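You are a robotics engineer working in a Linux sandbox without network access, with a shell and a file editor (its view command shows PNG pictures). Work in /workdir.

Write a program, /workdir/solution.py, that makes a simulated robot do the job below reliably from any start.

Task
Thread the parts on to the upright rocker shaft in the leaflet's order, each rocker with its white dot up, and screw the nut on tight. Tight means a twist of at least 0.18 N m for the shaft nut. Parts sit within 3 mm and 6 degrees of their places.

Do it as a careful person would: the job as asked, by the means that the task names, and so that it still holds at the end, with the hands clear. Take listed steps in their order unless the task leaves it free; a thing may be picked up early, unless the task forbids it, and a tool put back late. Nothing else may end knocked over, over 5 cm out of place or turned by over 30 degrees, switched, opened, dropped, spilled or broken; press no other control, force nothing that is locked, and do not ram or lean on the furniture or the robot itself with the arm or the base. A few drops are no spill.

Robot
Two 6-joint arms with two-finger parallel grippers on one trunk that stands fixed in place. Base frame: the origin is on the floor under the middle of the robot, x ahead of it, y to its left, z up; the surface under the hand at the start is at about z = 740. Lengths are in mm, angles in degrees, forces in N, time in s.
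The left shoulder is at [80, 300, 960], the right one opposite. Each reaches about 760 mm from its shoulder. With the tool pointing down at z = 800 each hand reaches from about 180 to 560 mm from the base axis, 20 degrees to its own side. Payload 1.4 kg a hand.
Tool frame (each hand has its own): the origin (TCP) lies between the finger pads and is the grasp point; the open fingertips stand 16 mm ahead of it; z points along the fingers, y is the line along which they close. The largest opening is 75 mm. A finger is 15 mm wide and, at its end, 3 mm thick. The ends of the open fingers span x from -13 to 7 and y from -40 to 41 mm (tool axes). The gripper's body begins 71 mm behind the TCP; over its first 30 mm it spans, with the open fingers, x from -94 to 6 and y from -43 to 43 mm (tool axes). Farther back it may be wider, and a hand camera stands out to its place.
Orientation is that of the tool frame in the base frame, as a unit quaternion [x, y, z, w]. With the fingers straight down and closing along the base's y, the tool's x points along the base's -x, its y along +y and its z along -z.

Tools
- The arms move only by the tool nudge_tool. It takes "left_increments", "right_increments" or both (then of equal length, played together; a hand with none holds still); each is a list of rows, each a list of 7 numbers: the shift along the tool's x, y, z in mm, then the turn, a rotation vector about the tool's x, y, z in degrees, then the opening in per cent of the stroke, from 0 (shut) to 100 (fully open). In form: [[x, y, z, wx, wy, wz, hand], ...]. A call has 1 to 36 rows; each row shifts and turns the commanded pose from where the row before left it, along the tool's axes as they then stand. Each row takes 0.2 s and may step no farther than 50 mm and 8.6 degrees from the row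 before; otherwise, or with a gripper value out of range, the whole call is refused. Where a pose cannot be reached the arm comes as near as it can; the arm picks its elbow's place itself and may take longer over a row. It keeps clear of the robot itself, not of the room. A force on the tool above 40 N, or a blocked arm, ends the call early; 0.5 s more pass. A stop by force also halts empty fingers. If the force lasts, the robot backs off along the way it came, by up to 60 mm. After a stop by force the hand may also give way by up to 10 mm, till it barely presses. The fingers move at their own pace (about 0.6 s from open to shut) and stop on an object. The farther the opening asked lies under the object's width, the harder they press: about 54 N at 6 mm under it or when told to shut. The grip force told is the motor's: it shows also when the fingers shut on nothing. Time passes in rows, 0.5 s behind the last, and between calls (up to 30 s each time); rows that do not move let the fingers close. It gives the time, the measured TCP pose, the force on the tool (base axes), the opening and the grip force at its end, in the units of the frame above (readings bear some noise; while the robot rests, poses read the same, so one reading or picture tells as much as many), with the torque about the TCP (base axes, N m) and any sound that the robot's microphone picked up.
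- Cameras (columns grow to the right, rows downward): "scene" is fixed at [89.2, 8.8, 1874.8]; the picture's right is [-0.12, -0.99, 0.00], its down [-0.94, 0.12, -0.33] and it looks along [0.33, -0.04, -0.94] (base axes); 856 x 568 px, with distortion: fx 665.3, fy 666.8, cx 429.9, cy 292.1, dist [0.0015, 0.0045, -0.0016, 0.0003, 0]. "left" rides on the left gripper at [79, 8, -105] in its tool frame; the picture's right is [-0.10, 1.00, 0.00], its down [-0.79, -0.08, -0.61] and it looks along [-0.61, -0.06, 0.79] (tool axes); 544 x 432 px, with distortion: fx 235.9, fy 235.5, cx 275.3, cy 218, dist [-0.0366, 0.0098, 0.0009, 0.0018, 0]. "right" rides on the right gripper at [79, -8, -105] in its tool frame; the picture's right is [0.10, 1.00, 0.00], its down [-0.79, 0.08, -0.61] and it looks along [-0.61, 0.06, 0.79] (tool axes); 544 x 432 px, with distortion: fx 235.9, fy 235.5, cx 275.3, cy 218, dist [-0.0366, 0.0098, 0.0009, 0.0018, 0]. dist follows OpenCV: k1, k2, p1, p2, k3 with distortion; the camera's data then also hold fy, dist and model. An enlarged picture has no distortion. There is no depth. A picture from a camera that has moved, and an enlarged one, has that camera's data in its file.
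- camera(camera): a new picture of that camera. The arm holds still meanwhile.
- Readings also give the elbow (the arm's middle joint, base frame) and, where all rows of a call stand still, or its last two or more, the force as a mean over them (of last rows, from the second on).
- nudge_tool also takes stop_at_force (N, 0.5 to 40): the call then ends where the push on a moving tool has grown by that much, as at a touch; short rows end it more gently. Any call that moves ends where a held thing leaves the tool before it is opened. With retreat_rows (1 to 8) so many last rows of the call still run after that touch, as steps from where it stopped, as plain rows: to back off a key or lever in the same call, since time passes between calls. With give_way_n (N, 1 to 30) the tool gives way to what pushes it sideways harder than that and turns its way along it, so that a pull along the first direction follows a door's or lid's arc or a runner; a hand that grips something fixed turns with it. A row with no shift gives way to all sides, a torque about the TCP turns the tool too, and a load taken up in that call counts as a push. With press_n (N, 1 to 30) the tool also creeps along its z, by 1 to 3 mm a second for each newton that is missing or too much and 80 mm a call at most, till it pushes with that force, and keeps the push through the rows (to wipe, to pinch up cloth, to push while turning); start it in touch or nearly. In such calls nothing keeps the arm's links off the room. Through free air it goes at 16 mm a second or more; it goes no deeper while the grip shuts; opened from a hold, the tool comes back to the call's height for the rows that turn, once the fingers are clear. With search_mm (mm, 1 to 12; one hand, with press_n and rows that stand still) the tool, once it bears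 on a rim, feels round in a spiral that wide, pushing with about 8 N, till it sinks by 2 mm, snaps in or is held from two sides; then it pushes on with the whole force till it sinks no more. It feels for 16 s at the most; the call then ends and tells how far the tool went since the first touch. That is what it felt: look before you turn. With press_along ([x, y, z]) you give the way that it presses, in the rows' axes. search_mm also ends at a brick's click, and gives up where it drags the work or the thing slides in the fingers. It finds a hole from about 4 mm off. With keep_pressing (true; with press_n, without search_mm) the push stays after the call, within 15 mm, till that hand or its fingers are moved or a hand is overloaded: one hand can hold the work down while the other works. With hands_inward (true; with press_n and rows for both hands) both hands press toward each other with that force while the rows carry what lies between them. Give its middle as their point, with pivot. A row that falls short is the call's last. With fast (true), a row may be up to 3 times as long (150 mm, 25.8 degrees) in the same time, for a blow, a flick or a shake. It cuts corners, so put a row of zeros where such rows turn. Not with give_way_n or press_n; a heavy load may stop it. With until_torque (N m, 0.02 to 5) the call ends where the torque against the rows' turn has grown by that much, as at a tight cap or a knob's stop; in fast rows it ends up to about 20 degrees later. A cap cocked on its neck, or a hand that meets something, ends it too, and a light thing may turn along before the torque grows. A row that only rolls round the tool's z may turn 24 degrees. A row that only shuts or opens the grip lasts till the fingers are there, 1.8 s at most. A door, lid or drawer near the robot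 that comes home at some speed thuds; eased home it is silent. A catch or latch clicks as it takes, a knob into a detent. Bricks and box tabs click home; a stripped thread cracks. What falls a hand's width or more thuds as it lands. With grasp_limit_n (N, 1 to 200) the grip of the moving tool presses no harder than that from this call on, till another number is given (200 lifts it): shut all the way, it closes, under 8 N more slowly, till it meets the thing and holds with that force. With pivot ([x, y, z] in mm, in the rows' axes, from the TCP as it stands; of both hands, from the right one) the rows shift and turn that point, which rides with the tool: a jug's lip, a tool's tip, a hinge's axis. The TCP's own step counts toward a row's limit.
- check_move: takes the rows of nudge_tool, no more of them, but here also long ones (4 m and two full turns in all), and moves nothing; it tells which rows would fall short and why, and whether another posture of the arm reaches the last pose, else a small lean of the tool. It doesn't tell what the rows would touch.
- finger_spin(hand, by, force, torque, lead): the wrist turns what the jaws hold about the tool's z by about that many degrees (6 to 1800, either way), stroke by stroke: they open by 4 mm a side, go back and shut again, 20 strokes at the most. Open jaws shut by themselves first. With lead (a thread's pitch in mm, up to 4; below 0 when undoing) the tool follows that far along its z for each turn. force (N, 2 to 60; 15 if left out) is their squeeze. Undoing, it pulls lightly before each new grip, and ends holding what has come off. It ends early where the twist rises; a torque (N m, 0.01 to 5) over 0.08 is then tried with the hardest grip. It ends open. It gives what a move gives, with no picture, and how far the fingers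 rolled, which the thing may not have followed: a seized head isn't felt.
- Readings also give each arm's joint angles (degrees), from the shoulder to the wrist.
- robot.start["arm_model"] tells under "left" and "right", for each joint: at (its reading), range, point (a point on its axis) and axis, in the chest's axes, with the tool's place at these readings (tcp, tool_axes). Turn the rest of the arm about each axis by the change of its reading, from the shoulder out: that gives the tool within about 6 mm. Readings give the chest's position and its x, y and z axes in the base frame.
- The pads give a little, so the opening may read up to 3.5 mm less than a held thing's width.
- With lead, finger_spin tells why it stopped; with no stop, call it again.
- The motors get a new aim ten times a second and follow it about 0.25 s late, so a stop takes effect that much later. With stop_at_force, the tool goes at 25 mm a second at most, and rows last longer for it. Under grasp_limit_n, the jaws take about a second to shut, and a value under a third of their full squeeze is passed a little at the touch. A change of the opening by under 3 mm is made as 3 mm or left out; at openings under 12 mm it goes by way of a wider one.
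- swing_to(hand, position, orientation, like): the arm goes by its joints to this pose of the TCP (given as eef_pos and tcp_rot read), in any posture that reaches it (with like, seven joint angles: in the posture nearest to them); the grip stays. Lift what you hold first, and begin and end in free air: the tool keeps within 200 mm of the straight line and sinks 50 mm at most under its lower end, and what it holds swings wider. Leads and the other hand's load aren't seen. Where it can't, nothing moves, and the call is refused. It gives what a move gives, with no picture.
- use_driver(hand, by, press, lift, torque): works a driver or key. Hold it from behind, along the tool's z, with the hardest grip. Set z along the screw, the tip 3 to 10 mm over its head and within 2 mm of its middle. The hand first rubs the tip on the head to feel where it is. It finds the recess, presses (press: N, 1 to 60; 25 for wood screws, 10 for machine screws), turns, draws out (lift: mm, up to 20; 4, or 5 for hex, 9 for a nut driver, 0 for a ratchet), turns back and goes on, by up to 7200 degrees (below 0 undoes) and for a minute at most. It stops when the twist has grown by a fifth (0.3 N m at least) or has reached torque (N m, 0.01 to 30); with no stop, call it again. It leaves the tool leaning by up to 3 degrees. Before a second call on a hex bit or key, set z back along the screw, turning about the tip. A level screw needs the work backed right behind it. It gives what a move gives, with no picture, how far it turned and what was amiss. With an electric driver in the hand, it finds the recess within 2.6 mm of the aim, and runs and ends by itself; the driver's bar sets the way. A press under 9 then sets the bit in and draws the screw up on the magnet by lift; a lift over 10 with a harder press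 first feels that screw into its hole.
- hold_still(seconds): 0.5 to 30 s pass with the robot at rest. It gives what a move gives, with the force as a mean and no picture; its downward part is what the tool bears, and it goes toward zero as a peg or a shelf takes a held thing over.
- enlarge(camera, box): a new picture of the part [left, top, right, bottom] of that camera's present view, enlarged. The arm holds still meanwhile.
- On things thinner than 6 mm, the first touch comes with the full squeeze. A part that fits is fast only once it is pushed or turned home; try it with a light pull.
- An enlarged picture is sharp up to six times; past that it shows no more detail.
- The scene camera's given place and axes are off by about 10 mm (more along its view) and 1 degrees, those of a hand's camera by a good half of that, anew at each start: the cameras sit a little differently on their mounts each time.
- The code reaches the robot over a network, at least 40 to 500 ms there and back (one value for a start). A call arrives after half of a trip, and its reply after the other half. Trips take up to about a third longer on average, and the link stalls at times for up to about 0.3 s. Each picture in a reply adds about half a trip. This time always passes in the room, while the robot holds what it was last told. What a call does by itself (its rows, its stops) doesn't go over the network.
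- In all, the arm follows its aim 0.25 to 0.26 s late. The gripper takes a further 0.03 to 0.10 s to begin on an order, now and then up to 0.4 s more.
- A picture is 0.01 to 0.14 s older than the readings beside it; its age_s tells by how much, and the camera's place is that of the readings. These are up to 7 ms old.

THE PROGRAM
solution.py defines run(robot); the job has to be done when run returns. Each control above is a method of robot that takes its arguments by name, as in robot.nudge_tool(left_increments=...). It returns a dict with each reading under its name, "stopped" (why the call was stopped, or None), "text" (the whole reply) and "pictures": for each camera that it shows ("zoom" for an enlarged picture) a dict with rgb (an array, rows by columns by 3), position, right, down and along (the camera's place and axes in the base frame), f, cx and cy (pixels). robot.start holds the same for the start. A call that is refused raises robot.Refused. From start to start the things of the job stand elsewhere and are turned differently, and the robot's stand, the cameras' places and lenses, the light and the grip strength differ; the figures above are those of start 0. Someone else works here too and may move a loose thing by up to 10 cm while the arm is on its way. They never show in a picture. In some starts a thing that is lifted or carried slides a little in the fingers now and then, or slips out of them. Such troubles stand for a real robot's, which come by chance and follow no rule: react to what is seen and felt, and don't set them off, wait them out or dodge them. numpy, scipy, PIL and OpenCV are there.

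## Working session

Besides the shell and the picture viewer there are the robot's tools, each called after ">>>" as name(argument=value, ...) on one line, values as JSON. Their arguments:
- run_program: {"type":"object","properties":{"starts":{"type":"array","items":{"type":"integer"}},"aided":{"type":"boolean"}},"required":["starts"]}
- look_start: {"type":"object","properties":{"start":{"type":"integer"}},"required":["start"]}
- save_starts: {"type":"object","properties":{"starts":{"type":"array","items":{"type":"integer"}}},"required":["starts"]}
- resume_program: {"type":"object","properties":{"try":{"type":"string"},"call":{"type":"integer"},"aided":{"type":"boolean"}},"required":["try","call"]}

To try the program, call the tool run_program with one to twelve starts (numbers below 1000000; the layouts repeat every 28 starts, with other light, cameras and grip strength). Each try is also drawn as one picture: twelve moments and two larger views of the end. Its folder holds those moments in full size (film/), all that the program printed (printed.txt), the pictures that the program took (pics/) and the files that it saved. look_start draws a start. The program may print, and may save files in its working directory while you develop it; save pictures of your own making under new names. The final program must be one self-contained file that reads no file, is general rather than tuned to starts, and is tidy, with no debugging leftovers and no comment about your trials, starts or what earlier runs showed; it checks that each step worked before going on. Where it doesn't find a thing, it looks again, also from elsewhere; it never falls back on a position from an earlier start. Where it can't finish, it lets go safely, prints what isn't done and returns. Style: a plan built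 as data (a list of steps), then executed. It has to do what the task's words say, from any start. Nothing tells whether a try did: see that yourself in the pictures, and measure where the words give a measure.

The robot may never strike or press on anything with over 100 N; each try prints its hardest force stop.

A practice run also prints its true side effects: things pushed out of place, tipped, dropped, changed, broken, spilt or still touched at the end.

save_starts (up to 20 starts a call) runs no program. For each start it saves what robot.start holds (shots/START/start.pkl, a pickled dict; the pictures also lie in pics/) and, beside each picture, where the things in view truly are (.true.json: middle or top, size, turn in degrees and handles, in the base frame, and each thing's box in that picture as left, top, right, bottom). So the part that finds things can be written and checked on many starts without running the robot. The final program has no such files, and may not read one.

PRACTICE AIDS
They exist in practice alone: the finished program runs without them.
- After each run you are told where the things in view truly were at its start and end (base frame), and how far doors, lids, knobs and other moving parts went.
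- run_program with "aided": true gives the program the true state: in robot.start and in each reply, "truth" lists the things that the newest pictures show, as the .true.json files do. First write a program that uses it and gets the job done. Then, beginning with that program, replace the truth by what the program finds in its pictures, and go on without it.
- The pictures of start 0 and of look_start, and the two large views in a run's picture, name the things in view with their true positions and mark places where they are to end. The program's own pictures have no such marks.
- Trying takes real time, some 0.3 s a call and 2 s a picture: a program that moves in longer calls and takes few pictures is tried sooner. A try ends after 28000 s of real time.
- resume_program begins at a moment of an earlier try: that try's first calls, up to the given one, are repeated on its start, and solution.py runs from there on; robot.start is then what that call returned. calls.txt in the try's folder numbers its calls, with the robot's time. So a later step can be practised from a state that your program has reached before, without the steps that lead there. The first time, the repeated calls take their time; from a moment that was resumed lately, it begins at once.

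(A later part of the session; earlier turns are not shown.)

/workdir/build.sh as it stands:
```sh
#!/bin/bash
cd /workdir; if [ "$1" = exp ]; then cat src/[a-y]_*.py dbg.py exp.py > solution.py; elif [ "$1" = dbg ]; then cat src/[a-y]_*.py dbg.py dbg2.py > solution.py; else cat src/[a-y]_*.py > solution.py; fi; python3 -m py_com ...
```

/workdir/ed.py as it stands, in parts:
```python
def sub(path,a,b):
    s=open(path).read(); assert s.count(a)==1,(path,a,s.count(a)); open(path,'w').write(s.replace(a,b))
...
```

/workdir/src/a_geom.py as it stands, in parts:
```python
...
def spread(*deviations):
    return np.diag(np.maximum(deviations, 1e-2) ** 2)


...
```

```bash
cd /workdir && cat src/i_bench.py src/k_job.py
```

```text
# ---------------------------------------------------------------- the bench

FIXTURE = placed(plate() + shaft(), np.eye(4))
BASE, END = placed(plate(), np.eye(4)), placed(shaft(SHOULDER - 2), pose(-TIP * UP))
SLAB = box((-50, -40, 0), (50, 40, 19)).corners
ROD = box((-12, -12, 0), (12, 12, TIP)).corners
CUPBOARD = box((-1200, 40, -TABLE), (-390, 900, 1200)).corners     # in the plate's frame
LEAD = 0.36     # degrees: a good half of what the nut, as it gets tight, drags each part round on the one below


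def columns(places, radius, height):
    """Balls that fill upright columns on these places."""
    return np.array([[x, y, TABLE + z, radius] for x, y, _ in places
                     for z in np.arange(radius, height, 1.5 * radius)]).reshape(-1, 4)


def straightened(picture, frame):
    """A pose of the fixture, set right by where its plate and the end of its shaft show, each by itself."""
    for _ in range(3):
        base = refine([picture], BASE, frame, spread(2, 2, 0, 0, 0, 1), placed(shaft(), frame)).frame
        end = locate(picture, END, base @ pose(TIP * UP), spread(2, 2, 0, 0, 0, 0), tries=1, pitch=0.5).frame
        frame = moved(base, spin=np.degrees(np.cross(base[:3, 2], unit(end[:3, 3] - base[:3, 3]))))
    return frame


class Bench:
    """What is known of the plate with its stack, of the loose parts, and of what else is in the way."""

    def __init__(self, robot, arms):
        self.robot, self.arms, self.correction = robot, arms, np.eye(4)
        self.plate = self.whole = self.top = None
        self.newest = None      # a part that is on the shaft but not yet known to sit in its place
        self.earlier = None     # a picture of the shaft without that part
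        self.stack, self.parts, self.strangers, self.walls, self.clearings = [], [], [], [], []

    @property
    def seat(self):
        """How high over the bench the next part comes to sit."""
        return SEAT + sum(part.kind.height for part in self.stack)

    @property
    def lead(self):
        """How far the next part is set out of line with the plate, against the drag of the nut."""
        return LEAD * (len(self.stack) + 1)

    @property
    def seat_yaw(self):
        return yaw_of(self.plate) + self.lead

    @property
    def threaded(self):
        return self.stack + [self.newest] * (self.newest is not None)

    @property
    def finished(self):
        """The parts as they will sit on the shaft."""
        seats = np.cumsum([SEAT] + [kind.height for kind in ORDER])
        return [Part(kind, self.on_shaft(seat)) for kind, seat in zip(ORDER, seats)]

    def loose(self, kind):
        """The loose parts of this kind, whichever way up they lie; the likeliest, if more show than are due."""
        parts = sorted((part for part in self.parts if part.kind.name == kind.name), key=lambda part: -part.likeness)
        return parts[:(ORDER[len(self.stack):] + [NUT]).count(kind)]

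    def on_shaft(self, height):
        return moved(self.plate, height * UP)

    def away(self, frame):
        """How far a thing is from the shaft."""
        return norm(frame[:2, 3] - self.plate[:2, 3])

    def overview(self):
        shot = self.robot.camera(camera="scene")["pictures"]["scene"]
        self.whole = Picture(shot, self.correction @ camera_pose(shot))
        for arm in self.arms:
            for corners in arm_hulls(arm.side, arm.pose):
                self.whole.hide(corners)
        return self.whole

    def picture(self, points, margin):
        shot = zoom(self.robot, "scene", self.whole, points, margin, 6.0)
        return Picture(shot, self.correction @ camera_pose(shot))

    def find_plate(self, charts):
        """Finds the plate among the lumps on some charts, and from its upright shaft how the scene camera is tilted."""
        for sizes, chart in itertools.product(((24, 55), (7, 24)), charts):
            for place, _ in sorted(chart.lumps(*sizes), key=lambda lump: norm(lump[0][:2])):
                picture = self.picture([place, place + TIP * UP], 70)
                guesses = [level(place, yaw) for yaw in range(0, 180, 10)]
                rough = best_fit(picture, FIXTURE, guesses, 45, spread(25, 25, 12, 1, 1, 20), pitch=2.0).frame
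                fit = locate(picture, FIXTURE, level(rough[:3, 3], yaw_of(rough)), spread(3, 3, 12, 1, 1, 2), (), 40)
                if fit.quality > 0.56:
                    seen = straightened(picture, fit.frame)
                    upright = turn_vector(level(UP, yaw_of(seen)) @ inverse(seen))
                    found = on_table(swung(seen, picture.frame[:3, 3], upright), picture)
                    self.correction = found @ inverse(seen) @ self.correction
                    self.plate = moved(found, spin=UP * 180 * (found[:2, 1] @ found[:2, 3] < 0))
                    return True
        return False

    def chart(self, picture):
        chart = Chart(picture)
        for corners in [carry(self.plate, SLAB), carry(self.plate, ROD)] + [part.corners for part in self.threaded]:
            chart.account_for(corners)
        return chart

    def survey(self, afresh=False):
        """Brings the list of loose things up to date from the scene camera, or makes it anew for all that it shows."""
        chart = self.chart(self.overview())
        if afresh:
            covered = chart.known | ~chart.seen
            self.parts = [part for part in self.parts if covered[chart.under(part.balls[:, :3])].any()]
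            self.strangers = []
        self.parts = [part for part in self.parts if chart.wood[chart.under(part.balls[:, :3])].mean() < 0.3]
        self.strangers = [place for place in self.strangers if not chart.wood[cell_of(place)]]
        self.note_lumps(chart, self.picture, self.plate[:3, 3])
        self.walls, self.top = chart.walls(), chart.top
        self.clearings = [place for place in chart.clearings() if 120 < norm(place - self.plate[:3, 3]) < 290]

    def note_lumps(self, chart, closer, centre):
        """Looks closely at each new lump round about a centre, and then at what is left over, since parts may touch."""
        for part in self.parts:
            chart.account_for(part.corners)
        picture, count = None, len(self.parts)
        for place, _ in chart.lumps(7, 32):
            known = [*self.strangers, *(ball[:3] for part in self.parts for ball in part.balls)]
            if norm(place[:2] - centre[:2]) > 500 or any(norm(place[:2] - other[:2]) < 14 for other in known):
                continue
            if picture is None or not picture.shows(picture.project(place + ring_points(50, 0, 30)[0])).all():
                picture = closer([place], 55)
            part = identify(picture, place, placed(shaft(), self.plate))
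            if part is None or not chart.bears_out(part):
                self.strangers.append(place)
                continue
            rivals = [other for other in self.parts if norm(part.frame[:3, 3] - other.frame[:3, 3]) < 15]
            if all(part.likeness > other.likeness for other in rivals):
                self.parts = [other for other in self.parts if other not in rivals] + [part]
        if len(self.parts) > count:
            self.note_lumps(chart, closer, centre)

    def look_at_shaft(self):
        self.overview()
        return self.picture([self.on_shaft(height)[:3, 3] for height in (self.seat, TIP)], 42)

    def find_on_shaft(self, kind):
        """The part of this kind that the scene camera shows over the stack and did not show before, or None."""
        picture, screens = self.look_at_shaft(), placed(shaft(), self.plate)
        yaws = range(0, 360, 10) if kind.sides else [0]
        for heights in ([self.seat], np.arange(self.seat + 8, TIP, 10)):
            guesses = [moved(self.on_shaft(height), spin=yaw * UP) for height in heights for yaw in yaws]
            fit = best_fit(picture, kind.solids, guesses, 3, spread(1, 1, 3, 2, 2, 20), screens)
            before = refine([self.earlier], kind.solids, fit.frame, EXACT, screens, reaches=[2])
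            sight, aside = fit.frame[:3, 3] - picture.frame[:3, 3], (self.plate - fit.frame)[:2, 3]
            frame = moved(fit.frame, sight * (aside @ sight[:2]) / (sight[:2] @ sight[:2]))
            height = frame[2, 3] - TABLE
            if fit.quality > max(0.35, before.quality + 0.15) and self.away(frame) < 2 and height > self.seat - 5:
                return Part(kind, level(self.on_shaft(height)[:3, 3], yaw_of(frame)))
        return None

    def seated(self, kind, yaw):
        return Part(kind, level(self.on_shaft(self.seat)[:3, 3], yaw))

    def stack_newest(self):
        self.stack.append(self.seated(self.newest.kind, yaw_of(self.newest.frame)))
        self.newest, self.earlier = None, self.look_at_shaft()

    def room(self, things=None, with_shaft=True):
        """What is in the way: the fixed things and these parts, or all the parts as they are."""
        slab = carry(self.plate, list(itertools.product(range(-40, 41, 16), range(-30, 31, 15), [7])))
        balls = [np.c_[slab, np.full(len(slab), 11)], columns(self.strangers, 16, 60), columns(self.walls, 10, 140)]
        balls += [part.balls for part in (self.parts + self.threaded if things is None else things)]
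        balls += [columns([self.plate[:3, 3]], 8, TIP)] * with_shaft
        return Room(balls, [Block(carry(self.plate, CUPBOARD), drawn=False)], self.top)

    def room_without(self, part):
        return self.room([other for other in self.parts if other is not part] + self.threaded)

    def room_off_shaft(self):
        return self.room(self.parts, with_shaft=False)


# ---------------------------------------------------------------- the job

PLATE_VIEWS = [(0, 170, 170, 10), (-40, 150, 230, 25), (40, 150, 230, 25), (0, 110, 245, 35)]
FULL, GUIDING, LIGHT, SLACK = 200, 15, 6, 2     # grips, N
LOOKOUTS = [(230, 5, 50, 0, 13, 0), (230, -40, 50, 0, 13, 0), (360, -35, 70, 0, 26, 0)]     # polar, of the left hand
PITCH, MOST_TURNS = 1.5, 9
SNUG, TIGHT = 0.15, 0.27      # N m, as read: the joints add about 0.05
WRINGS = (64, 54, 44, 59, 49, 39)     # degrees; all unlike, as the twist dips where the fingers slip over a knurl


def steps_between(start, end, pitch):
    return np.linspace(start, end, int(np.max(np.abs(np.subtract(end, start)) / pitch)) + 2)[1:]


class Job:
    def __init__(self, robot):
        self.arms = [Arm(robot, name) for name in SIDES]
        self.robot, self.bench = robot, Bench(robot, self.arms)
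        self.tried = []     # the holds that have been tried for the part that is due
        self.origin = None     # where the part in the hand lay on the bench
        self.evictions, self.regrips, self.twist = 0, 0, 0.0

    # -- getting ready

    def clear_view(self):
        for arm in self.arms:
            distance, bearing = to_polar(arm.side, arm.pose)[:2]
            arm.glide([(distance, bearing, 50, 0, 35, 0), folded(bearing), folded(arm.parking[1]), arm.parking])

    def park(self, arm):
        if not arm.is_parked:
            arm.travel(from_polar(arm.side, arm.parking)[0], self.bench.room())

    def look_around(self, notice):
        """Holds each hand's camera high over the bench, for what the scene camera does not show."""
        for arm in self.arms:
            arm.open_to(75)
            lookouts = np.multiply(LOOKOUTS, [1, arm.side, 1, 1, 1, 1])
            arm.glide([folded(arm.parking[1])])
            for lookout in lookouts:
                arm.glide([lookout])
                notice(arm)
            arm.glide([lookouts[1], folded(arm.parking[1]), arm.parking])

    def find_shaft(self):
        bench = self.bench
        if not bench.find_plate([Chart(bench.overview())]):
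            charts = []
            self.look_around(lambda arm: charts.append(Chart(arm.overview())))
            if not bench.find_plate(charts):
                raise Trouble("the plate with the shaft is not to be seen")
        bench.earlier = bench.look_at_shaft()
        bench.survey()

    def calibrate_arms(self):
        for arm in self.arms:
            self.calibrate(arm)
            self.park(arm)

    def calibrate(self, arm):
        """Looks at the plate and its shaft from several sides to learn how far the arm's readings are off."""
        plate, room = self.bench.plate, self.bench.room()
        corners = carry(plate, np.vstack([SLAB, ROD]))
        sightings = 0
        for slant, distance, height, lean in PLATE_VIEWS:
            heading = to_polar(arm.side, plate)[1] + slant
            places = [plate[:3, 3] + turn(UP * heading) @ [-distance - more, 0, height] for more in range(0, 200, 20)]
            views = hand_pose(places, heading, lean)
            views = views[ease(arm, views[:, None], room, 75) > 6]
            if len(views) and arm.route(views[0], room, 22) is not None:
                arm.travel(views[0], room)
                if sightings < 2:
                    arm.calibrate_camera()
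                sightings += arm.find(arm.view(corners, EXACT), FIXTURE, plate, EXACT, 0.45, (), 60) is not None
        if not sightings:
            raise Trouble(f"the {arm.name} hand's camera does not find the plate")

    def find_parts(self):
        """Where parts are missing, looks for them with the hands' cameras."""
        bench = self.bench
        if len(bench.parts + bench.threaded) <= len(ORDER):
            self.search_bench()

    def search_bench(self):
        bench = self.bench
        bench.strangers = []

        def notice(arm):
            chart = bench.chart(arm.overview())
            bench.note_lumps(chart, arm.close_up, chart.eye)

        self.look_around(notice)

    def make_room(self):
        """Gets parts that lie hard by the shaft into the open before the stack stands in the way."""
        while self.evictions < 6:
            self.evictions += 1
            self.bench.survey()
            choice = eviction(self.bench, self.arms)
            if choice is None:
                break
            getattr(self, choice.how)(choice)

    # -- on the bench

    @staticmethod
    def see_on_bench(arm, part, doubt):
        """The pose of a loose part as it seems to an empty hand, made level about the point where it is taken."""
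        kind, picture = part.kind, arm.view(part.corners, doubt)
        frame = arm.find(picture, kind.solids, part.frame, doubt, 0.42)
        if frame is None:
            fit = propped_up(picture, kind, part.frame)
            if fit is None:
                raise Trouble(f"the {kind.name} is not where it lay")
            frame = fit.frame
        place = carry(frame, kind.grip_height * UP) - kind.grip_height * UP
        return level(place, yaw_of(frame if kind.sides else part.frame))

    def come_down(self, choice, height, opening):
        """Brings the fingertips on to the axis of a loose part, looking at it twice on the way."""
        part, (arm, slant, lean, _) = choice.part, choice.hold
        kind, room = part.kind, self.bench.room_without(part)
        arm.open_to(WIDE, grasp_limit_n=FULL)
< truncated lines 307-389 >
...    self.park(arm)

    def roll(self, choice):
        """Turns a fallen part over: the hand tips it on to an edge, and it rolls over that between slack fingers."""
        self.pick(choice)
        arm, way = choice.hold.arm, rolling_way(choice.part, choice.hold)
        arm.move([moved(way[0], 25 * UP), way[0]], 10.0)
        self.origin = None
        arm.open_to(0, grasp_limit_n=SLACK)
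        arm.move(way[1:], 4.0, free=False)
        self.let_go(arm, choice.part.kind.width + 22)
        arm.move([backed_off(arm.pose), moved(backed_off(arm.pose), 25 * UP)], 10.0)
        self.park(arm)

    def seek(self, kind):
        """The loose parts of this kind; where none shows, it looks again, and then with the hands' cameras."""
        bench = self.bench
        bench.survey()
        if not bench.loose(kind):
            bench.survey(afresh=True)
        if not bench.loose(kind):
            self.search_bench()
        if not bench.loose(kind):
            raise Trouble(f"no {kind.name} is to be seen")
        return bench.loose(kind)

    def fetch(self, kind):
        """Gets a part of this kind into a hand, in a hold that can take it to its seat."""
        for _ in range(6):
            choice = choose(self.bench, self.arms, self.seek(kind), self.tried)
            self.tried.append(choice.hold)
            if choice.how == "take":
                self.pick(choice)
                return choice.hold, choice.goal
            getattr(self, choice.how)(choice)
            self.tried.pop()
        raise Trouble(f"no good hold on a {kind.name} was found")

    # -- on the shaft

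    def see_shaft(self, arm, height):
        """Measures the load and, about this height, the shaft; gives the place of the shaft's foot as it seems."""
        bench = self.bench
        centre = bench.on_shaft(height)
        below = [moved(centre, rise * UP)[:3, 3] for rise in (-45, 0)]
        picture = self.see_load(arm, below, placed(shaft(), bench.plate))
        solids = placed(shaft(bench.seat), bench.plate)
        if height < bench.seat + 40:
            solids += bench.stack[-1].solids if bench.stack else placed(plate(), bench.plate)
        solids = [(solid, inverse(centre) @ frame) for solid, frame in solids]
        screens = arm.hand_solids() + Part(arm.load.kind, arm.load_pose).solids
        frame = arm.find(picture, solids, centre, spread(*np.zeros(6)), 0.2, screens, 8)
        if frame is None:
            raise Trouble("the shaft is not to be made out")
        return frame[:3, 3] - height * UP

    def aim_at_tip(self, arm, heading):
        """Brings the load just over the tip; gives its pose there, taken down to the shaft's foot."""
        for height in (10, 4):
            foot = level(self.see_shaft(arm, TIP), self.yaw_for(arm, heading))
            target = self.bearing_at(arm, moved(foot, (TIP + height) * UP))
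            if arm.freedom(target[None])[0] < -4:
                raise Trouble(f"the {arm.load.kind.name} has turned in the fingers")
            arm.move([target], 6.0)
        arm.settle(target, (1.5, 1.5, 6))
        return foot

    def mount(self, arm, heading, height, slack):
        """Sets the load on the shaft at a height under the tip, and aims anew whenever it catches."""
        over_tip = level(self.bench.on_shaft(OVER_TIP)[:3, 3], self.yaw_for(arm, heading))
        arm.travel(self.bearing_at(arm, over_tip), self.bench.room())
        for _ in range(4):
            foot = self.aim_at_tip(arm, heading)
            if self.sink(arm, foot, height, 2.5, slack):
                return foot
            arm.move([self.bearing_at(arm, moved(foot, OVER_TIP * UP))], 6.0)
        raise Trouble(f"the {arm.load.kind.name} does not go on to the shaft")

    @staticmethod
    def yaw_for(arm, heading):
        """The yaw that the load has when it is level and the hand has this heading."""
        return heading + 90 - np.degrees(np.arctan2(arm.load.frame[1, 1], arm.load.frame[1, 0]))

    def sink(self, arm, foot, height, step, slack):
        """Takes the load down the shaft to a height; tells whether it has got there."""
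        target = self.bearing_at(arm, moved(foot, height * UP))
        start = arm.pose[2, 3] - target[2, 3]
        arm.move([moved(target, rise * UP) for rise in steps_between(start, 0, step)], step + 3, free=False)
        if arm.miss(target)[2] < -slack:
            arm.move([moved(target, 0.8 * max(arm.miss(target)[2], -10) * UP)], step + 3, free=False)
        self.check_load(arm)
        return arm.miss(target)[2] >= -slack

    def jiggle(self, arm, foot):
        """Works the load round in a small circle, under a light push, so that it finds the middle of the shaft."""
        under = self.bearing_at(arm, moved(foot, (arm.load_pose[2, 3] - TABLE - 8) * UP))
        arm.move([under] + [moved(under, aside) for aside in ring_points(6, 0, 3)[0]] + [under], 8.0, free=False)

    def lower(self, arm, foot, height, step, slack):
        """Sinks the load to a height; where it jams, it is jiggled, or eased up and centred on the shaft anew."""
        for _ in range(3):
            if self.sink(arm, foot, height, step, slack):
                return
            self.jiggle(arm, foot)
            if self.sink(arm, foot, height, step, slack):
                return
            arm.move([moved(arm.pose, 4 * UP)], 4.0, free=False)
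            foot = level(self.see_shaft(arm, arm.load_pose[2, 3] - TABLE), yaw_of(foot))
        raise Trouble(f"the {arm.load.kind.name} does not go down the shaft")

    def lean_back(self, arm, frame, lean):
        """Lets the load, which the shaft keeps level, turn between the fingers while the hand leans further."""
        start = self.bearing_at(arm, frame)
        centre = frame[:3, 3] + arm.load.kind.grip_height * UP
        angles = steps_between(0, to_polar(arm.side, start)[4] - lean, 3.0)
        poses = [swung(start, centre, start[:3, 1] * angle) for angle in angles]
        arm.open_to(0, grasp_limit_n=LIGHT)
        arm.move(poses, 7.0, free=False)
        arm.load.frame = inverse(poses[-1]) @ frame
        arm.open_to(0, grasp_limit_n=GUIDING)

    def swing(self, arm, frame, angle):
        arm.move([self.bearing_at(arm, moved(frame, spin=UP * part)) for part in steps_between(0, angle, 5.0)],
                 12.0, free=False)

    def leave_seat(self, arm):
        self.let_go(arm, arm.load.kind.width + 14)
        arm.move(way_out(arm.pose), 10.0)
        self.park(arm)

    def thread(self, kind):
        bench = self.bench
        (arm, _, lean, _), course = self.fetch(kind)
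        foot = self.mount(arm, course.first, TIP - 9, 5.0)
        middle = max(LEAN_HEIGHT, bench.seat + 3)
        for height in sorted({max(SHOULDER - 14, middle), middle}, reverse=True):
            self.lower(arm, foot, height, 4.0, 6.0)
        if course.lean != lean:
            self.lean_back(arm, moved(foot, middle * UP), course.lean)
        if kind.sides:
            self.swing(arm, moved(foot, middle * UP), wrap(bench.seat_yaw - yaw_of(foot)))
            foot = level(foot[:3, 3], bench.seat_yaw)
            for above, step in ((16, 10.0), (5, 4.0)):
                self.lower(arm, foot, min(middle, bench.seat + course.drop + above), step, 8.0)
                foot = level(self.see_shaft(arm, bench.seat), bench.seat_yaw)
        self.lower(arm, foot, bench.seat + course.drop + 0.5, 4.0, 6.0)
        bench.newest = bench.seated(kind, bench.seat_yaw)
        self.leave_seat(arm)

    def is_threaded(self, kind):
        bench = self.bench
        bench.newest = bench.find_on_shaft(kind) or bench.newest
        if bench.newest:
            self.tried, self.regrips = [], 0
        return bench.newest is not None

    def see_on_shaft(self, arm, part):
        """The pose of a part on the shaft, as it seems to an empty hand."""
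        doubt = spread(0.3, 0.3, 1.5, 1, 1, 1)
        screens = placed(shaft(), self.bench.plate)
        frame = arm.find(arm.view(part.corners, doubt), part.kind.solids, part.frame, doubt, 0.35, screens)
        if frame is None:
            raise Trouble(f"the {part.kind.name} is not to be made out on the shaft")
        return level(frame[:3, 3], yaw_of(part.frame))

    def amiss(self):
        """Whether the newest part is too far from its place; a little more passes once it has been put right."""
        bench, part, slack = self.bench, self.bench.newest, 0.5 * self.regrips
        askew = abs(wrap(yaw_of(part.frame) - bench.seat_yaw)) if part.kind.sides else 0
        return askew > min(2.5, 5.5 - bench.lead) + slack or part.frame[2, 3] - TABLE - bench.seat > 3.5 + slack

    def put_right(self, kind):
        """Takes the newest part by its hub once more, if need be, to turn it to its place and push it home."""
        if not self.amiss():
            return
        bench, part = self.bench, self.bench.newest
        self.regrips += 1
        bench.survey()
        (arm, slant, lean, _), angle = best_regrip(bench, self.arms, part)
        arm.open_to(kind.width + 18, grasp_limit_n=FULL)
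        arm.travel(backed_off(hand_on(part.frame, kind.grip_height, slant, lean)), bench.room())
        frame = self.see_on_shaft(arm, part)
        grip = hand_on(frame, kind.grip_height, slant, lean)
        arm.move([way_out(grip)[0], grip], 8.0)
        arm.settle(grip)
        self.take_hold(arm, Part(kind, frame), GUIDING)
        self.swing(arm, moved(frame, 2 * UP), angle)
        foot = moved(frame, (TABLE - part.frame[2, 3]) * UP, angle * UP)
        self.lower(arm, foot, bench.seat, 4.0, 6.0)
        self.leave_seat(arm)

    def is_in_place(self, kind):
        bench = self.bench
        if self.regrips:
            bench.newest = bench.find_on_shaft(kind) or bench.newest
        if self.amiss():
            return False
        bench.stack_newest()
        return True

    # -- the nut

    def start_nut(self, kind):
        """Sets the nut on the tip and turns it into the thread."""
        (arm, *_), course = self.fetch(kind)
        foot = self.mount(arm, course.first, THREAD_START, 4.0)
        self.swing(arm, moved(foot, (THREAD_START - 1.5) * UP), -FIRST_TURN)
        self.leave_seat(arm)

    def tighten(self, kind):
        """Runs the nut down stroke by stroke until it is snug, and then turns it on until the twist is there.

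        The last strokes are few and brisk, since the stack creeps round for as long as the nut drags on it.
        """
        bench, nut = self.bench, self.bench.newest
        arm, lean, first, span = best_strokes(bench, self.arms)

        def around(angles, press=0.0):
            return grip_pose(nut.frame[:3, 3] + (kind.grip_height - press) * UP, first - angles, lean)

        def stroke(angle, pace, **options):
            arm.settle(around(0))
            self.take_hold(arm, nut, FULL)
            twist = arm.wring(around(steps_between(0, angle, pace), 1.0), **options)
            self.let_go(arm, WIDE)
            angle = wrap(first + 180 - yaw_of(arm.pose))
            nut.frame[2, 3] = max(nut.frame[2, 3] - PITCH * angle / 360, TABLE + bench.seat - 2)
            arm.move(around(steps_between(angle, 0, 8.0)), 17.0)
            return twist

        arm.open_to(WIDE, grasp_limit_n=FULL)
        arm.travel(backed_off(around(0)), bench.room())
        nut.frame = self.see_on_shaft(arm, nut)
        arm.move([around(0)], 8.0)
        for number in range(int(MOST_TURNS * 360 / span)):
            if number % 4 == 0:
                nut.frame = self.see_on_shaft(arm, nut)
            if stroke(span, 8.0, until_torque=SNUG) >= SNUG:
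                break
        for angle in np.multiply(WRINGS, min(span / max(WRINGS), 1)):
            self.twist = stroke(angle, 16.5, fast=True)
            if self.twist >= TIGHT:
                break
        arm.move([backed_off(arm.pose)], 10.0)
        self.park(arm)

    def is_tight(self, kind):
        bench = self.bench
        bench.newest = bench.find_on_shaft(kind) or bench.newest
        return self.twist >= TIGHT and bench.newest.frame[2, 3] < TABLE + bench.seat + 3

    # -- when a step fails

    def withdraw(self, arm):
        """Lets go of what a hand holds, back where it lay unless it is well down the shaft, and parks the hand."""
        bench = self.bench
        held = arm.load is not None and arm.opening > arm.load.kind.width - 8
        at_shaft = arm.pose[2, 3] > TABLE + SEAT and bench.away(arm.pose) < 30
        height = arm.load_pose[2, 3] - TABLE if held else 0
        if held and self.origin is not None and (not at_shaft or height > max(bench.seat + 11, SHOULDER - 20)):
            arm.move([moved(arm.pose, (max(OVER_TIP - height, 5) if at_shaft else 20) * UP)], 6.0)
            self.lay_down(arm, self.origin)
        else:
            self.let_go(arm, max(WIDE, arm.opening + 10) if arm.opening > 6 else 0)
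            if at_shaft:
                arm.move(way_out(arm.pose), 10.0)
            elif arm.pose[2, 3] < TABLE + HOVER:
                arm.move([moved(arm.pose, HOVER * UP)], 10.0)
        self.park(arm)

    def recover(self):
        """Gets the hands out of the way and looks at the bench anew, for things may have moved."""
        if self.bench.top is None:
            return
        for arm in self.arms:
            for _ in range(3):
                if arm.is_parked or self.attempt("withdraw", self.withdraw, arm):
                    break
        self.bench.survey(afresh=True)

    def attempt(self, name, act, *things):
        """Tells whether an act went through, and says why not."""
        try:
            act(*things)
            return True
        except (Trouble, ValueError, self.robot.Refused) as trouble:
            print(f"{name}: {trouble}")
            return False


Step = namedtuple("Step", "name act check things", defaults=(None, ()))
PLAN = [Step("clear the scene camera's view", Job.clear_view),
        Step("find the shaft", Job.find_shaft),
        Step("calibrate the arms", Job.calibrate_arms),
        Step("find the parts", Job.find_parts),
        Step("make room round the shaft", Job.make_room),
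        *(step for kind in ORDER for step in (
            Step(f"thread on a {kind.name}", Job.thread, Job.is_threaded, [kind]),
            Step(f"set the {kind.name} in its place", Job.put_right, Job.is_in_place, [kind]))),
        Step("start the nut on its thread", Job.start_nut, Job.is_threaded, [NUT]),
        Step("screw the nut on tight", Job.tighten, Job.is_tight, [NUT])]
TRIES = 12


def carry_out(job, step):
    for _ in range(TRIES):
        went_through = job.attempt(step.name, step.act, job, *step.things)
        if not went_through:
            job.recover()
        if step.check(job, *step.things) if step.check else went_through:
            return True
    return False


def run(robot):
    job = Job(robot)
    for number, step in enumerate(PLAN):
        if not carry_out(job, step):
            print("Not done:", ", ".join(step.name for step in PLAN[number:]))
            return
```

```bash
cd /workdir && grep -n "EXACT\|np.zeros(6)" src/*.py && python3 - <<'E'
from ed import sub
sub('src/k_job.py','spread(*np.zeros(6))','EXACT')
E
./build.sh dbg && echo ok
```

```text
src/a_geom.py:62:EXACT = spread(0, 0, 0, 0, 0, 0)
src/c_fit.py:173:    draws = np.random.default_rng(0).multivariate_normal(np.zeros(6), doubt, tries)
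src/f_arm.py:81:        self.ways = np.zeros(6)   # the way each joint went last
src/i_bench.py:154:            before = refine([self.earlier], kind.solids, fit.frame, EXACT, screens, reaches=[2])
src/k_job.py:76:                sightings += arm.find(arm.view(corners, EXACT), FIXTURE, plate, EXACT, 0.45, (), 60) is not None
src/k_job.py:259:        frame = arm.find(picture, solids, centre, spread(*np.zeros(6)), 0.2, screens, 8)
ok
```

>>> run_program(starts=[513,521,522,523,524,525,526], aided=true)

```text
start 513: the program ran to its end; ended at 1531 s after 683 calls; force stops 0; side effects: none; picture: runs/074_start513/film.png
truly, at the start (base frame, mm): inlet rocker middle [436.0, -27.0, 747.0], turned -11.0 degrees; shaft pedestal middle [424.0, 88.0, 749.0], turned 128.0 degrees; exhaust rocker middle [302.0, -415.0, 747.0], turned -175.0 degrees; spacer spring middle [413.0, -231.0, 750.0], turned -126.0 degrees; inlet rocker middle [328.0, 109.0, 747.0], turned -30.0 degrees; shaft pedestal middle [530.0, -5.0, 749.0], turned -129.0 degrees; exhaust rocker middle [625.0, -350.0, 747.0], turned -175.0 degrees; spacer spring middle [275.0, -120.0, 750.0], turned 34.0 degrees; inlet rocker middle [433.0, -298.0, 747.0], turned 54.0 degrees; shaft pedestal middle [531.0, 105.0, 749.0], turned -73.0 degrees; exhaust rocker middle [260.0, -257.0, 747.0], turned -58.0 degrees; end collar middle [336.0, 9.0, 744.0], turned 131.0 degrees; shaft nut middle [498.0, -144.0, 747.0], turned 81.0 degrees; new nozzle middle [435.0, -480.0, 767.0], turned 90.0 degrees; new spacer middle [345.0, -480.0, 746.0], turned 90.0 degrees; rusty spacer middle [535.0, -480.0, 746.0], turned 90.0 degrees
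truly, at the end (base frame, mm): inlet rocker middle [405.0, -112.0, 777.0], turned -90.0 degrees; shaft pedestal middle [396.0, -110.0, 925.0], turned -90.0 degrees; exhaust rocker middle [406.0, -114.0, 941.0], turned -90.0 degrees; spacer spring middle [405.0, -110.0, 826.0], turned -138.0 degrees; inlet rocker middle [405.0, -112.0, 843.0], turned -90.0 degrees; shaft pedestal middle [396.0, -110.0, 859.0], turned -91.0 degrees; exhaust rocker middle [406.0, -114.0, 875.0], turned -89.0 degrees; spacer spring middle [405.0, -110.0, 892.0], turned -44.0 degrees; inlet rocker middle [405.0, -112.0, 909.0], turned -91.0 degrees; shaft pedestal middle [396.0, -110.0, 793.0], turned -87.0 degrees; exhaust rocker middle [405.0, -114.0, 809.0], turned -89.0 degrees; end collar middle [405.0, -110.0, 952.0], turned 87.0 degrees; shaft nut middle [405.0, -110.0, 963.0], turned 14.0 degrees; new spacer middle [345.0, -480.0, 746.0], turned 90.0 degrees; right spares cupboard door middle [479.0, 538.0, 920.0], turned to 0.0 degrees (shut 0.0, open 105.0); new nozzle middle [435.0, -480.0, 767.0], turned 90.0 degrees
truly, parts that move: right spares cupboard door turns from 0 (shut) to 105 (open) degrees: 0 at the start, 0 to 0 on the way, 0 at the end
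[683] cpu 239

start 521: the program ran to its end; ended at 1368 s after 613 calls; force stops 0; side effects: none; picture: runs/074_start521/film.png
truly, at the start (base frame, mm): inlet rocker middle [455.0, 123.0, 747.0], turned 158.0 degrees; shaft pedestal middle [312.0, 127.0, 749.0], turned -177.0 degrees; exhaust rocker middle [362.0, -245.0, 747.0], turned -97.0 degrees; spacer spring middle [670.0, 67.0, 750.0], turned -64.0 degrees; inlet rocker middle [345.0, 57.0, 747.0], turned -25.0 degrees; shaft pedestal middle [525.0, 40.0, 749.0], turned -73.0 degrees; exhaust rocker middle [443.0, -267.0, 747.0], turned 143.0 degrees; spacer spring middle [308.0, -134.0, 750.0], turned 151.0 degrees; inlet rocker middle [534.0, -186.0, 747.0], turned 6.0 degrees; shaft pedestal middle [292.0, -19.0, 749.0], turned 84.0 degrees; exhaust rocker middle [371.0, -412.0, 747.0], turned 166.0 degrees; end collar middle [565.0, -115.0, 744.0], turned 131.0 degrees; shaft nut middle [652.0, -231.0, 747.0], turned 106.0 degrees; new spacer middle [395.0, -480.0, 746.0], turned 90.0 degrees; new nozzle middle [485.0, -480.0, 767.0], turned 90.0 degrees; right spares cupboard door middle [529.0, 538.0, 920.0], turned to 0.0 degrees (shut 0.0, open 105.0)
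truly, at the end (base frame, mm): inlet rocker middle [455.0, -112.0, 843.0], turned -89.0 degrees; shaft pedestal middle [446.0, -110.0, 859.0], turned -90.0 degrees; exhaust rocker middle [456.0, -114.0, 941.0], turned -90.0 degrees; spacer spring middle [455.0, -110.0, 892.0], turned -123.0 degrees; inlet rocker middle [456.0, -113.0, 777.0], turned -89.0 degrees; shaft pedestal middle [446.0, -110.0, 793.0], turned -89.0 degrees; exhaust rocker middle [456.0, -114.0, 875.0], turned -89.0 degrees; spacer spring middle [455.0, -110.0, 826.0], turned 99.0 degrees; inlet rocker middle [456.0, -112.0, 909.0], turned -90.0 degrees; shaft pedestal middle [446.0, -110.0, 925.0], turned -91.0 degrees; exhaust rocker middle [456.0, -114.0, 809.0], turned -88.0 degrees; end collar middle [455.0, -110.0, 951.0], turned 49.0 degrees; shaft nut middle [455.0, -110.0, 962.0], turned 104.0 degrees; new spacer middle [395.0, -480.0, 746.0], turned 90.0 degrees; right spares cupboard door middle [529.0, 538.0, 920.0], turned to 0.0 degrees (shut 0.0, open 105.0)
truly, parts that move: right spares cupboard door turns from 0 (shut) to 105 (open) degrees: 0 at the start, 0 to 0 on the way, 0 at the end
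[613] cpu 206

start 522: the program ran to its end; ended at 1456 s after 654 calls; force stops 0; side effects: none; picture: runs/074_start522/film.png
truly, at the start (base frame, mm): inlet rocker middle [265.0, -15.0, 747.0], turned -73.0 degrees; shaft pedestal middle [333.0, 36.0, 749.0], turned -95.0 degrees; exhaust rocker middle [451.0, -147.0, 747.0], turned 10.0 degrees; spacer spring middle [347.0, 261.0, 750.0], turned 173.0 degrees; inlet rocker middle [376.0, -72.0, 747.0], turned -163.0 degrees; shaft pedestal middle [503.0, -235.0, 749.0], turned 106.0 degrees; exhaust rocker middle [351.0, -162.0, 747.0], turned 158.0 degrees; spacer spring middle [277.0, -154.0, 750.0], turned 79.0 degrees; inlet rocker middle [435.0, 156.0, 747.0], turned 129.0 degrees; shaft pedestal middle [576.0, 131.0, 749.0], turned -62.0 degrees; exhaust rocker middle [511.0, -66.0, 747.0], turned 6.0 degrees; end collar middle [341.0, 131.0, 744.0], turned -27.0 degrees; shaft nut middle [296.0, -322.0, 747.0], turned 54.0 degrees; new nozzle middle [435.0, -330.0, 767.0], turned 90.0 degrees; new spacer middle [345.0, -330.0, 746.0], turned 90.0 degrees; rusty spacer middle [535.0, -330.0, 746.0], turned 90.0 degrees
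truly, at the end (base frame, mm): inlet rocker middle [406.0, 38.0, 777.0], turned -89.0 degrees; shaft pedestal middle [396.0, 40.0, 793.0], turned -90.0 degrees; exhaust rocker middle [405.0, 36.0, 941.0], turned -87.0 degrees; spacer spring middle [405.0, 40.0, 826.0], turned 115.0 degrees; inlet rocker middle [406.0, 38.0, 843.0], turned -89.0 degrees; shaft pedestal middle [396.0, 39.0, 925.0], turned -88.0 degrees; exhaust rocker middle [406.0, 36.0, 809.0], turned -89.0 degrees; spacer spring middle [406.0, 40.0, 892.0], turned 97.0 degrees; inlet rocker middle [405.0, 38.0, 909.0], turned -88.0 degrees; shaft pedestal middle [396.0, 40.0, 859.0], turned -89.0 degrees; exhaust rocker middle [405.0, 35.0, 875.0], turned -88.0 degrees; end collar middle [405.0, 40.0, 952.0], turned -61.0 degrees; shaft nut middle [405.0, 40.0, 963.0], turned 138.0 degrees; new spacer middle [345.0, -330.0, 746.0], turned 90.0 degrees; right spares cupboard door middle [479.0, 688.0, 920.0], turned to 0.0 degrees (shut 0.0, open 105.0)
truly, parts that move: right spares cupboard door turns from 0 (shut) to 105 (open) degrees: 0 at the start, 0 to 0 on the way, 0 at the end
[363] thread on a blue inlet rocker: the blue inlet rocker is not where it lay
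[654] cpu 299

start 523: the program ran to its end; ended at 1584 s after 701 calls; force stops 0; side effects: none; picture: runs/074_start523/film.png
truly, at the start (base frame, mm): inlet rocker middle [333.0, 215.0, 747.0], turned 111.0 degrees; shaft pedestal middle [507.0, -42.0, 749.0], turned 167.0 degrees; exhaust rocker middle [277.0, -132.0, 747.0], turned 20.0 degrees; spacer spring middle [515.0, 239.0, 750.0], turned -112.0 degrees; inlet rocker middle [275.0, 40.0, 747.0], turned 163.0 degrees; shaft pedestal middle [334.0, -44.0, 749.0], turned 29.0 degrees; exhaust rocker middle [488.0, -176.0, 747.0], turned -8.0 degrees; spacer spring middle [445.0, -71.0, 750.0], turned 63.0 degrees; inlet rocker middle [576.0, 76.0, 747.0], turned -153.0 degrees; shaft pedestal middle [597.0, 237.0, 749.0], turned -110.0 degrees; exhaust rocker middle [373.0, -264.0, 747.0], turned -84.0 degrees; end collar middle [513.0, 150.0, 744.0], turned -167.0 degrees; shaft nut middle [349.0, 112.0, 747.0], turned 23.0 degrees; new nozzle middle [435.0, -330.0, 767.0], turned 90.0 degrees; new spacer middle [345.0, -330.0, 746.0], turned 90.0 degrees; rusty spacer middle [535.0, -330.0, 746.0], turned 90.0 degrees
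truly, at the end (base frame, mm): inlet rocker middle [405.0, 38.0, 843.0], turned -90.0 degrees; shaft pedestal middle [396.0, 40.0, 925.0], turned -90.0 degrees; exhaust rocker middle [406.0, 36.0, 941.0], turned -90.0 degrees; spacer spring middle [405.0, 40.0, 826.0], turned 171.0 degrees; inlet rocker middle [406.0, 38.0, 909.0], turned -89.0 degrees; shaft pedestal middle [396.0, 40.0, 793.0], turned -89.0 degrees; exhaust rocker middle [406.0, 36.0, 875.0], turned -89.0 degrees; spacer spring middle [405.0, 40.0, 892.0], turned 57.0 degrees; inlet rocker middle [405.0, 38.0, 777.0], turned -91.0 degrees; shaft pedestal middle [396.0, 40.0, 859.0], turned -90.0 degrees; exhaust rocker middle [406.0, 36.0, 809.0], turned -87.0 degrees; end collar middle [405.0, 40.0, 952.0], turned 118.0 degrees; shaft nut middle [405.0, 40.0, 963.0], turned 8.0 degrees; new spacer middle [345.0, -330.0, 746.0], turned 90.0 degrees; right spares cupboard door middle [479.0, 688.0, 920.0], turned to 0.0 degrees (shut 0.0, open 105.0); scrap tray middle [405.0, -750.0, 755.0], turned -90.0 degrees
truly, parts that move: right spares cupboard door turns from 0 (shut) to 105 (open) degrees: 0 at the start, 0 to 0 on the way, 0 at the end
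[86] thread on a pedestal: the pedestal is not where it lay
[477] thread on a red exhaust rocker: the left hand was stopped: stopped in row 6 (left hand): the held thing left the tool; the commanded pose is now the measured one
[701] cpu 327

start 524: the program ran to its end; ended at 1462 s after 668 calls; force stops 0; side effects: none; picture: runs/074_start524/film.png
truly, at the start (base frame, mm): inlet rocker middle [587.0, 188.0, 747.0], turned 167.0 degrees; shaft pedestal middle [279.0, 219.0, 749.0], turned 83.0 degrees; exhaust rocker middle [348.0, -124.0, 747.0], turned -4.0 degrees; spacer spring middle [509.0, 222.0, 750.0], turned -155.0 degrees; inlet rocker middle [302.0, 75.0, 747.0], turned -175.0 degrees; shaft pedestal middle [569.0, 58.0, 749.0], turned 137.0 degrees; exhaust rocker middle [317.0, 4.0, 747.0], turned 89.0 degrees; spacer spring middle [235.0, -127.0, 750.0], turned 90.0 degrees; inlet rocker middle [470.0, 134.0, 747.0], turned 76.0 degrees; shaft pedestal middle [496.0, -40.0, 749.0], turned -19.0 degrees; exhaust rocker middle [520.0, -123.0, 747.0], turned -19.0 degrees; end collar middle [276.0, -220.0, 744.0], turned 152.0 degrees; shaft nut middle [380.0, 127.0, 747.0], turned 63.0 degrees; new nozzle middle [435.0, -330.0, 767.0], turned 90.0 degrees; new spacer middle [345.0, -330.0, 746.0], turned 90.0 degrees; rusty spacer middle [535.0, -330.0, 746.0], turned 90.0 degrees
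truly, at the end (base frame, mm): inlet rocker middle [406.0, 38.0, 909.0], turned -91.0 degrees; shaft pedestal middle [396.0, 40.0, 859.0], turned -92.0 degrees; exhaust rocker middle [406.0, 36.0, 809.0], turned -89.0 degrees; spacer spring middle [405.0, 40.0, 826.0], turned 125.0 degrees; inlet rocker middle [405.0, 38.0, 777.0], turned -89.0 degrees; shaft pedestal middle [396.0, 41.0, 925.0], turned -91.0 degrees; exhaust rocker middle [406.0, 36.0, 941.0], turned -91.0 degrees; spacer spring middle [405.0, 40.0, 892.0], turned 27.0 degrees; inlet rocker middle [406.0, 38.0, 843.0], turned -90.0 degrees; shaft pedestal middle [396.0, 40.0, 793.0], turned -90.0 degrees; exhaust rocker middle [406.0, 36.0, 875.0], turned -90.0 degrees; end collar middle [405.0, 40.0, 951.0], turned 145.0 degrees; shaft nut middle [405.0, 40.0, 962.0], turned 48.0 degrees; new spacer middle [345.0, -330.0, 746.0], turned 90.0 degrees; right spares cupboard door middle [479.0, 688.0, 920.0], turned to 0.0 degrees (shut 0.0, open 105.0)
truly, parts that move: right spares cupboard door turns from 0 (shut) to 105 (open) degrees: 0 at the start, 0 to 0 on the way, 0 at the end
[668] cpu 232

start 525: the program ran to its end; ended at 1581 s after 715 calls; force stops 0; side effects: none; picture: runs/074_start525/film.png
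truly, at the start (base frame, mm): inlet rocker middle [280.0, -168.0, 747.0], turned 158.0 degrees; shaft pedestal middle [276.0, 186.0, 749.0], turned 129.0 degrees; exhaust rocker middle [523.0, -23.0, 747.0], turned 136.0 degrees; spacer spring middle [308.0, 23.0, 750.0], turned 31.0 degrees; inlet rocker middle [437.0, 257.0, 747.0], turned -144.0 degrees; shaft pedestal middle [586.0, -179.0, 749.0], turned -103.0 degrees; exhaust rocker middle [378.0, -72.0, 747.0], turned -22.0 degrees; spacer spring middle [522.0, -201.0, 750.0], turned -28.0 degrees; inlet rocker middle [446.0, 160.0, 747.0], turned -84.0 degrees; shaft pedestal middle [544.0, 239.0, 749.0], turned 44.0 degrees; exhaust rocker middle [546.0, 58.0, 747.0], turned -177.0 degrees; end collar middle [320.0, 82.0, 744.0], turned -105.0 degrees; shaft nut middle [479.0, -113.0, 747.0], turned 102.0 degrees; new nozzle middle [435.0, -330.0, 767.0], turned 90.0 degrees; new spacer middle [345.0, -330.0, 746.0], turned 90.0 degrees; rusty spacer middle [535.0, -330.0, 746.0], turned 90.0 degrees
truly, at the end (base frame, mm): inlet rocker middle [405.0, 38.0, 908.0], turned -92.0 degrees; shaft pedestal middle [395.0, 40.0, 859.0], turned -92.0 degrees; exhaust rocker middle [406.0, 36.0, 940.0], turned -92.0 degrees; spacer spring middle [405.0, 40.0, 826.0], turned 6.0 degrees; inlet rocker middle [406.0, 38.0, 843.0], turned -91.0 degrees; shaft pedestal middle [395.0, 40.0, 793.0], turned -90.0 degrees; exhaust rocker middle [406.0, 36.0, 809.0], turned -90.0 degrees; spacer spring middle [405.0, 40.0, 892.0], turned -5.0 degrees; inlet rocker middle [406.0, 38.0, 777.0], turned -89.0 degrees; shaft pedestal middle [396.0, 41.0, 924.0], turned -92.0 degrees; exhaust rocker middle [405.0, 36.0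, 875.0], turned -90.0 degrees; end collar middle [405.0, 40.0, 951.0], turned -146.0 degrees; shaft nut middle [405.0, 40.0, 962.0], turned 57.0 degrees; new spacer middle [345.0, -330.0, 746.0], turned 90.0 degrees; right spares cupboard door middle [479.0, 688.0, 920.0], turned to 0.0 degrees (shut 0.0, open 105.0)
truly, parts that move: right spares cupboard door turns from 0 (shut) to 105 (open) degrees: 0 at the start, 0 to 0 on the way, 0 at the end
[60] thread on a blue inlet rocker: the left hand was stopped: stopped in row 7 (left hand): the held thing left the tool; the commanded pose is now the measured one
[583] start the nut on its thread: the left hand was stopped: stopped in row 8 (left hand): the held thing left the tool; the commanded pose is now the measured one
[715] cpu 381

start 526: the program ran to its end; ended at 1368 s after 624 calls; force stops 0; side effects: none; picture: runs/074_start526/film.png
truly, at the start (base frame, mm): inlet rocker middle [316.0, 208.0, 747.0], turned -113.0 degrees; shaft pedestal middle [460.0, -28.0, 749.0], turned -56.0 degrees; exhaust rocker middle [385.0, -122.0, 747.0], turned -13.0 degrees; spacer spring middle [566.0, 16.0, 750.0], turned -109.0 degrees; inlet rocker middle [551.0, 83.0, 747.0], turned -141.0 degrees; shaft pedestal middle [313.0, -51.0, 749.0], turned 127.0 degrees; exhaust rocker middle [486.0, -180.0, 747.0], turned -158.0 degrees; spacer spring middle [408.0, 153.0, 750.0], turned 137.0 degrees; inlet rocker middle [302.0, 112.0, 747.0], turned -143.0 degrees; shaft pedestal middle [452.0, 216.0, 749.0], turned -111.0 degrees; exhaust rocker middle [563.0, -101.0, 747.0], turned 152.0 degrees; end collar middle [370.0, -217.0, 744.0], turned -160.0 degrees; shaft nut middle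 [266.0, 44.0, 747.0], turned -162.0 degrees; new nozzle middle [435.0, -330.0, 767.0], turned 90.0 degrees; new spacer middle [345.0, -330.0, 746.0], turned 90.0 degrees; rusty spacer middle [535.0, -330.0, 746.0], turned 90.0 degrees
truly, at the end (base frame, mm): inlet rocker middle [406.0, 38.0, 777.0], turned -89.0 degrees; shaft pedestal middle [396.0, 40.0, 925.0], turned -90.0 degrees; exhaust rocker middle [406.0, 36.0, 875.0], turned -89.0 degrees; spacer spring middle [405.0, 40.0, 892.0], turned -122.0 degrees; inlet rocker middle [405.0, 38.0, 909.0], turned -91.0 degrees; shaft pedestal middle [396.0, 40.0, 859.0], turned -91.0 degrees; exhaust rocker middle [406.0, 36.0, 809.0], turned -89.0 degrees; spacer spring middle [405.0, 40.0, 826.0], turned 97.0 degrees; inlet rocker middle [406.0, 38.0, 843.0], turned -89.0 degrees; shaft pedestal middle [396.0, 40.0, 793.0], turned -89.0 degrees; exhaust rocker middle [406.0, 36.0, 941.0], turned -90.0 degrees; end collar middle [405.0, 40.0, 952.0], turned -166.0 degrees; shaft nut middle [405.0, 40.0, 963.0], turned 158.0 degrees; new spacer middle [345.0, -330.0, 746.0], turned 90.0 degrees; right spares cupboard door middle [479.0, 688.0, 920.0], turned to 0.0 degrees (shut 0.0, open 105.0)
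truly, parts that move: right spares cupboard door turns from 0 (shut) to 105 (open) degrees: 0 at the start, 0 to 0 on the way, 0 at the end
[273] thread on a red exhaust rocker: the right hand was stopped: stopped in row 6 (right hand): the held thing left the tool; the commanded pose is now the measured one
[624] cpu 223
```

```bash
cd /workdir && cat wr.sh; for s in 513 521 522 523 524 525 526; do echo $s; ./wr.sh 074_start$s 2>&1 | tail -3 | cut -c1-220; done
```

```text
#!/bin/bash
for d in runs/$1*; do echo ${d:5} $(grep -E "WRING|AFTER" $d/log.txt | sed -E "s/[(',)]//g; s/\.0\b//g; s/## //; s/before.*//; s/end -?[0-9]+ //; s/WRING/|/; s/AFTER//" | tr '\n' ' ' | cut -c1-230); done
513
074_start513 | 16 0.15 0.15 gf 57.7 [exh -88 sha 71] | 4 None 0.35 gf 57.7 [exh -90 sha 14]
521
074_start521 | 16 0.15 0.15 gf 59.2 [exh -88 sha 167] | 4 None 0.31 gf 58.8 [exh -90 sha 104]
522
074_start522 | 16 0.15 0.15 gf 55.2 [exh -86 sha -175] | 4 None 0.33 gf 55.6 [exh -87 sha 138]
523
074_start523 | 16 0.15 0.15 gf 58.7 [exh -89 sha 51] | 4 None 0.51 gf 58.8 [exh -90 sha 8]
524
074_start524 | 16 0.15 0.15 gf 54.5 [exh -89 sha 108] | 4 None 0.14 gf 54.1 [exh -90 sha 62] | 4 None 0.33 gf 54.3 [exh -91 sha 48]
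525
074_start525 | 16 0.15 0.15 gf 51.6 [exh -88 sha 155] | 4 None 0.26 gf 51 [exh -90 sha 96] | 4 None 0.4 gf 51.1 [exh -92 sha 57]
526
074_start526 | 16 0.15 0.15 gf 60.3 [exh -88 sha -144] | 4 None 0.33 gf 60 [exh -90 sha 158]
```

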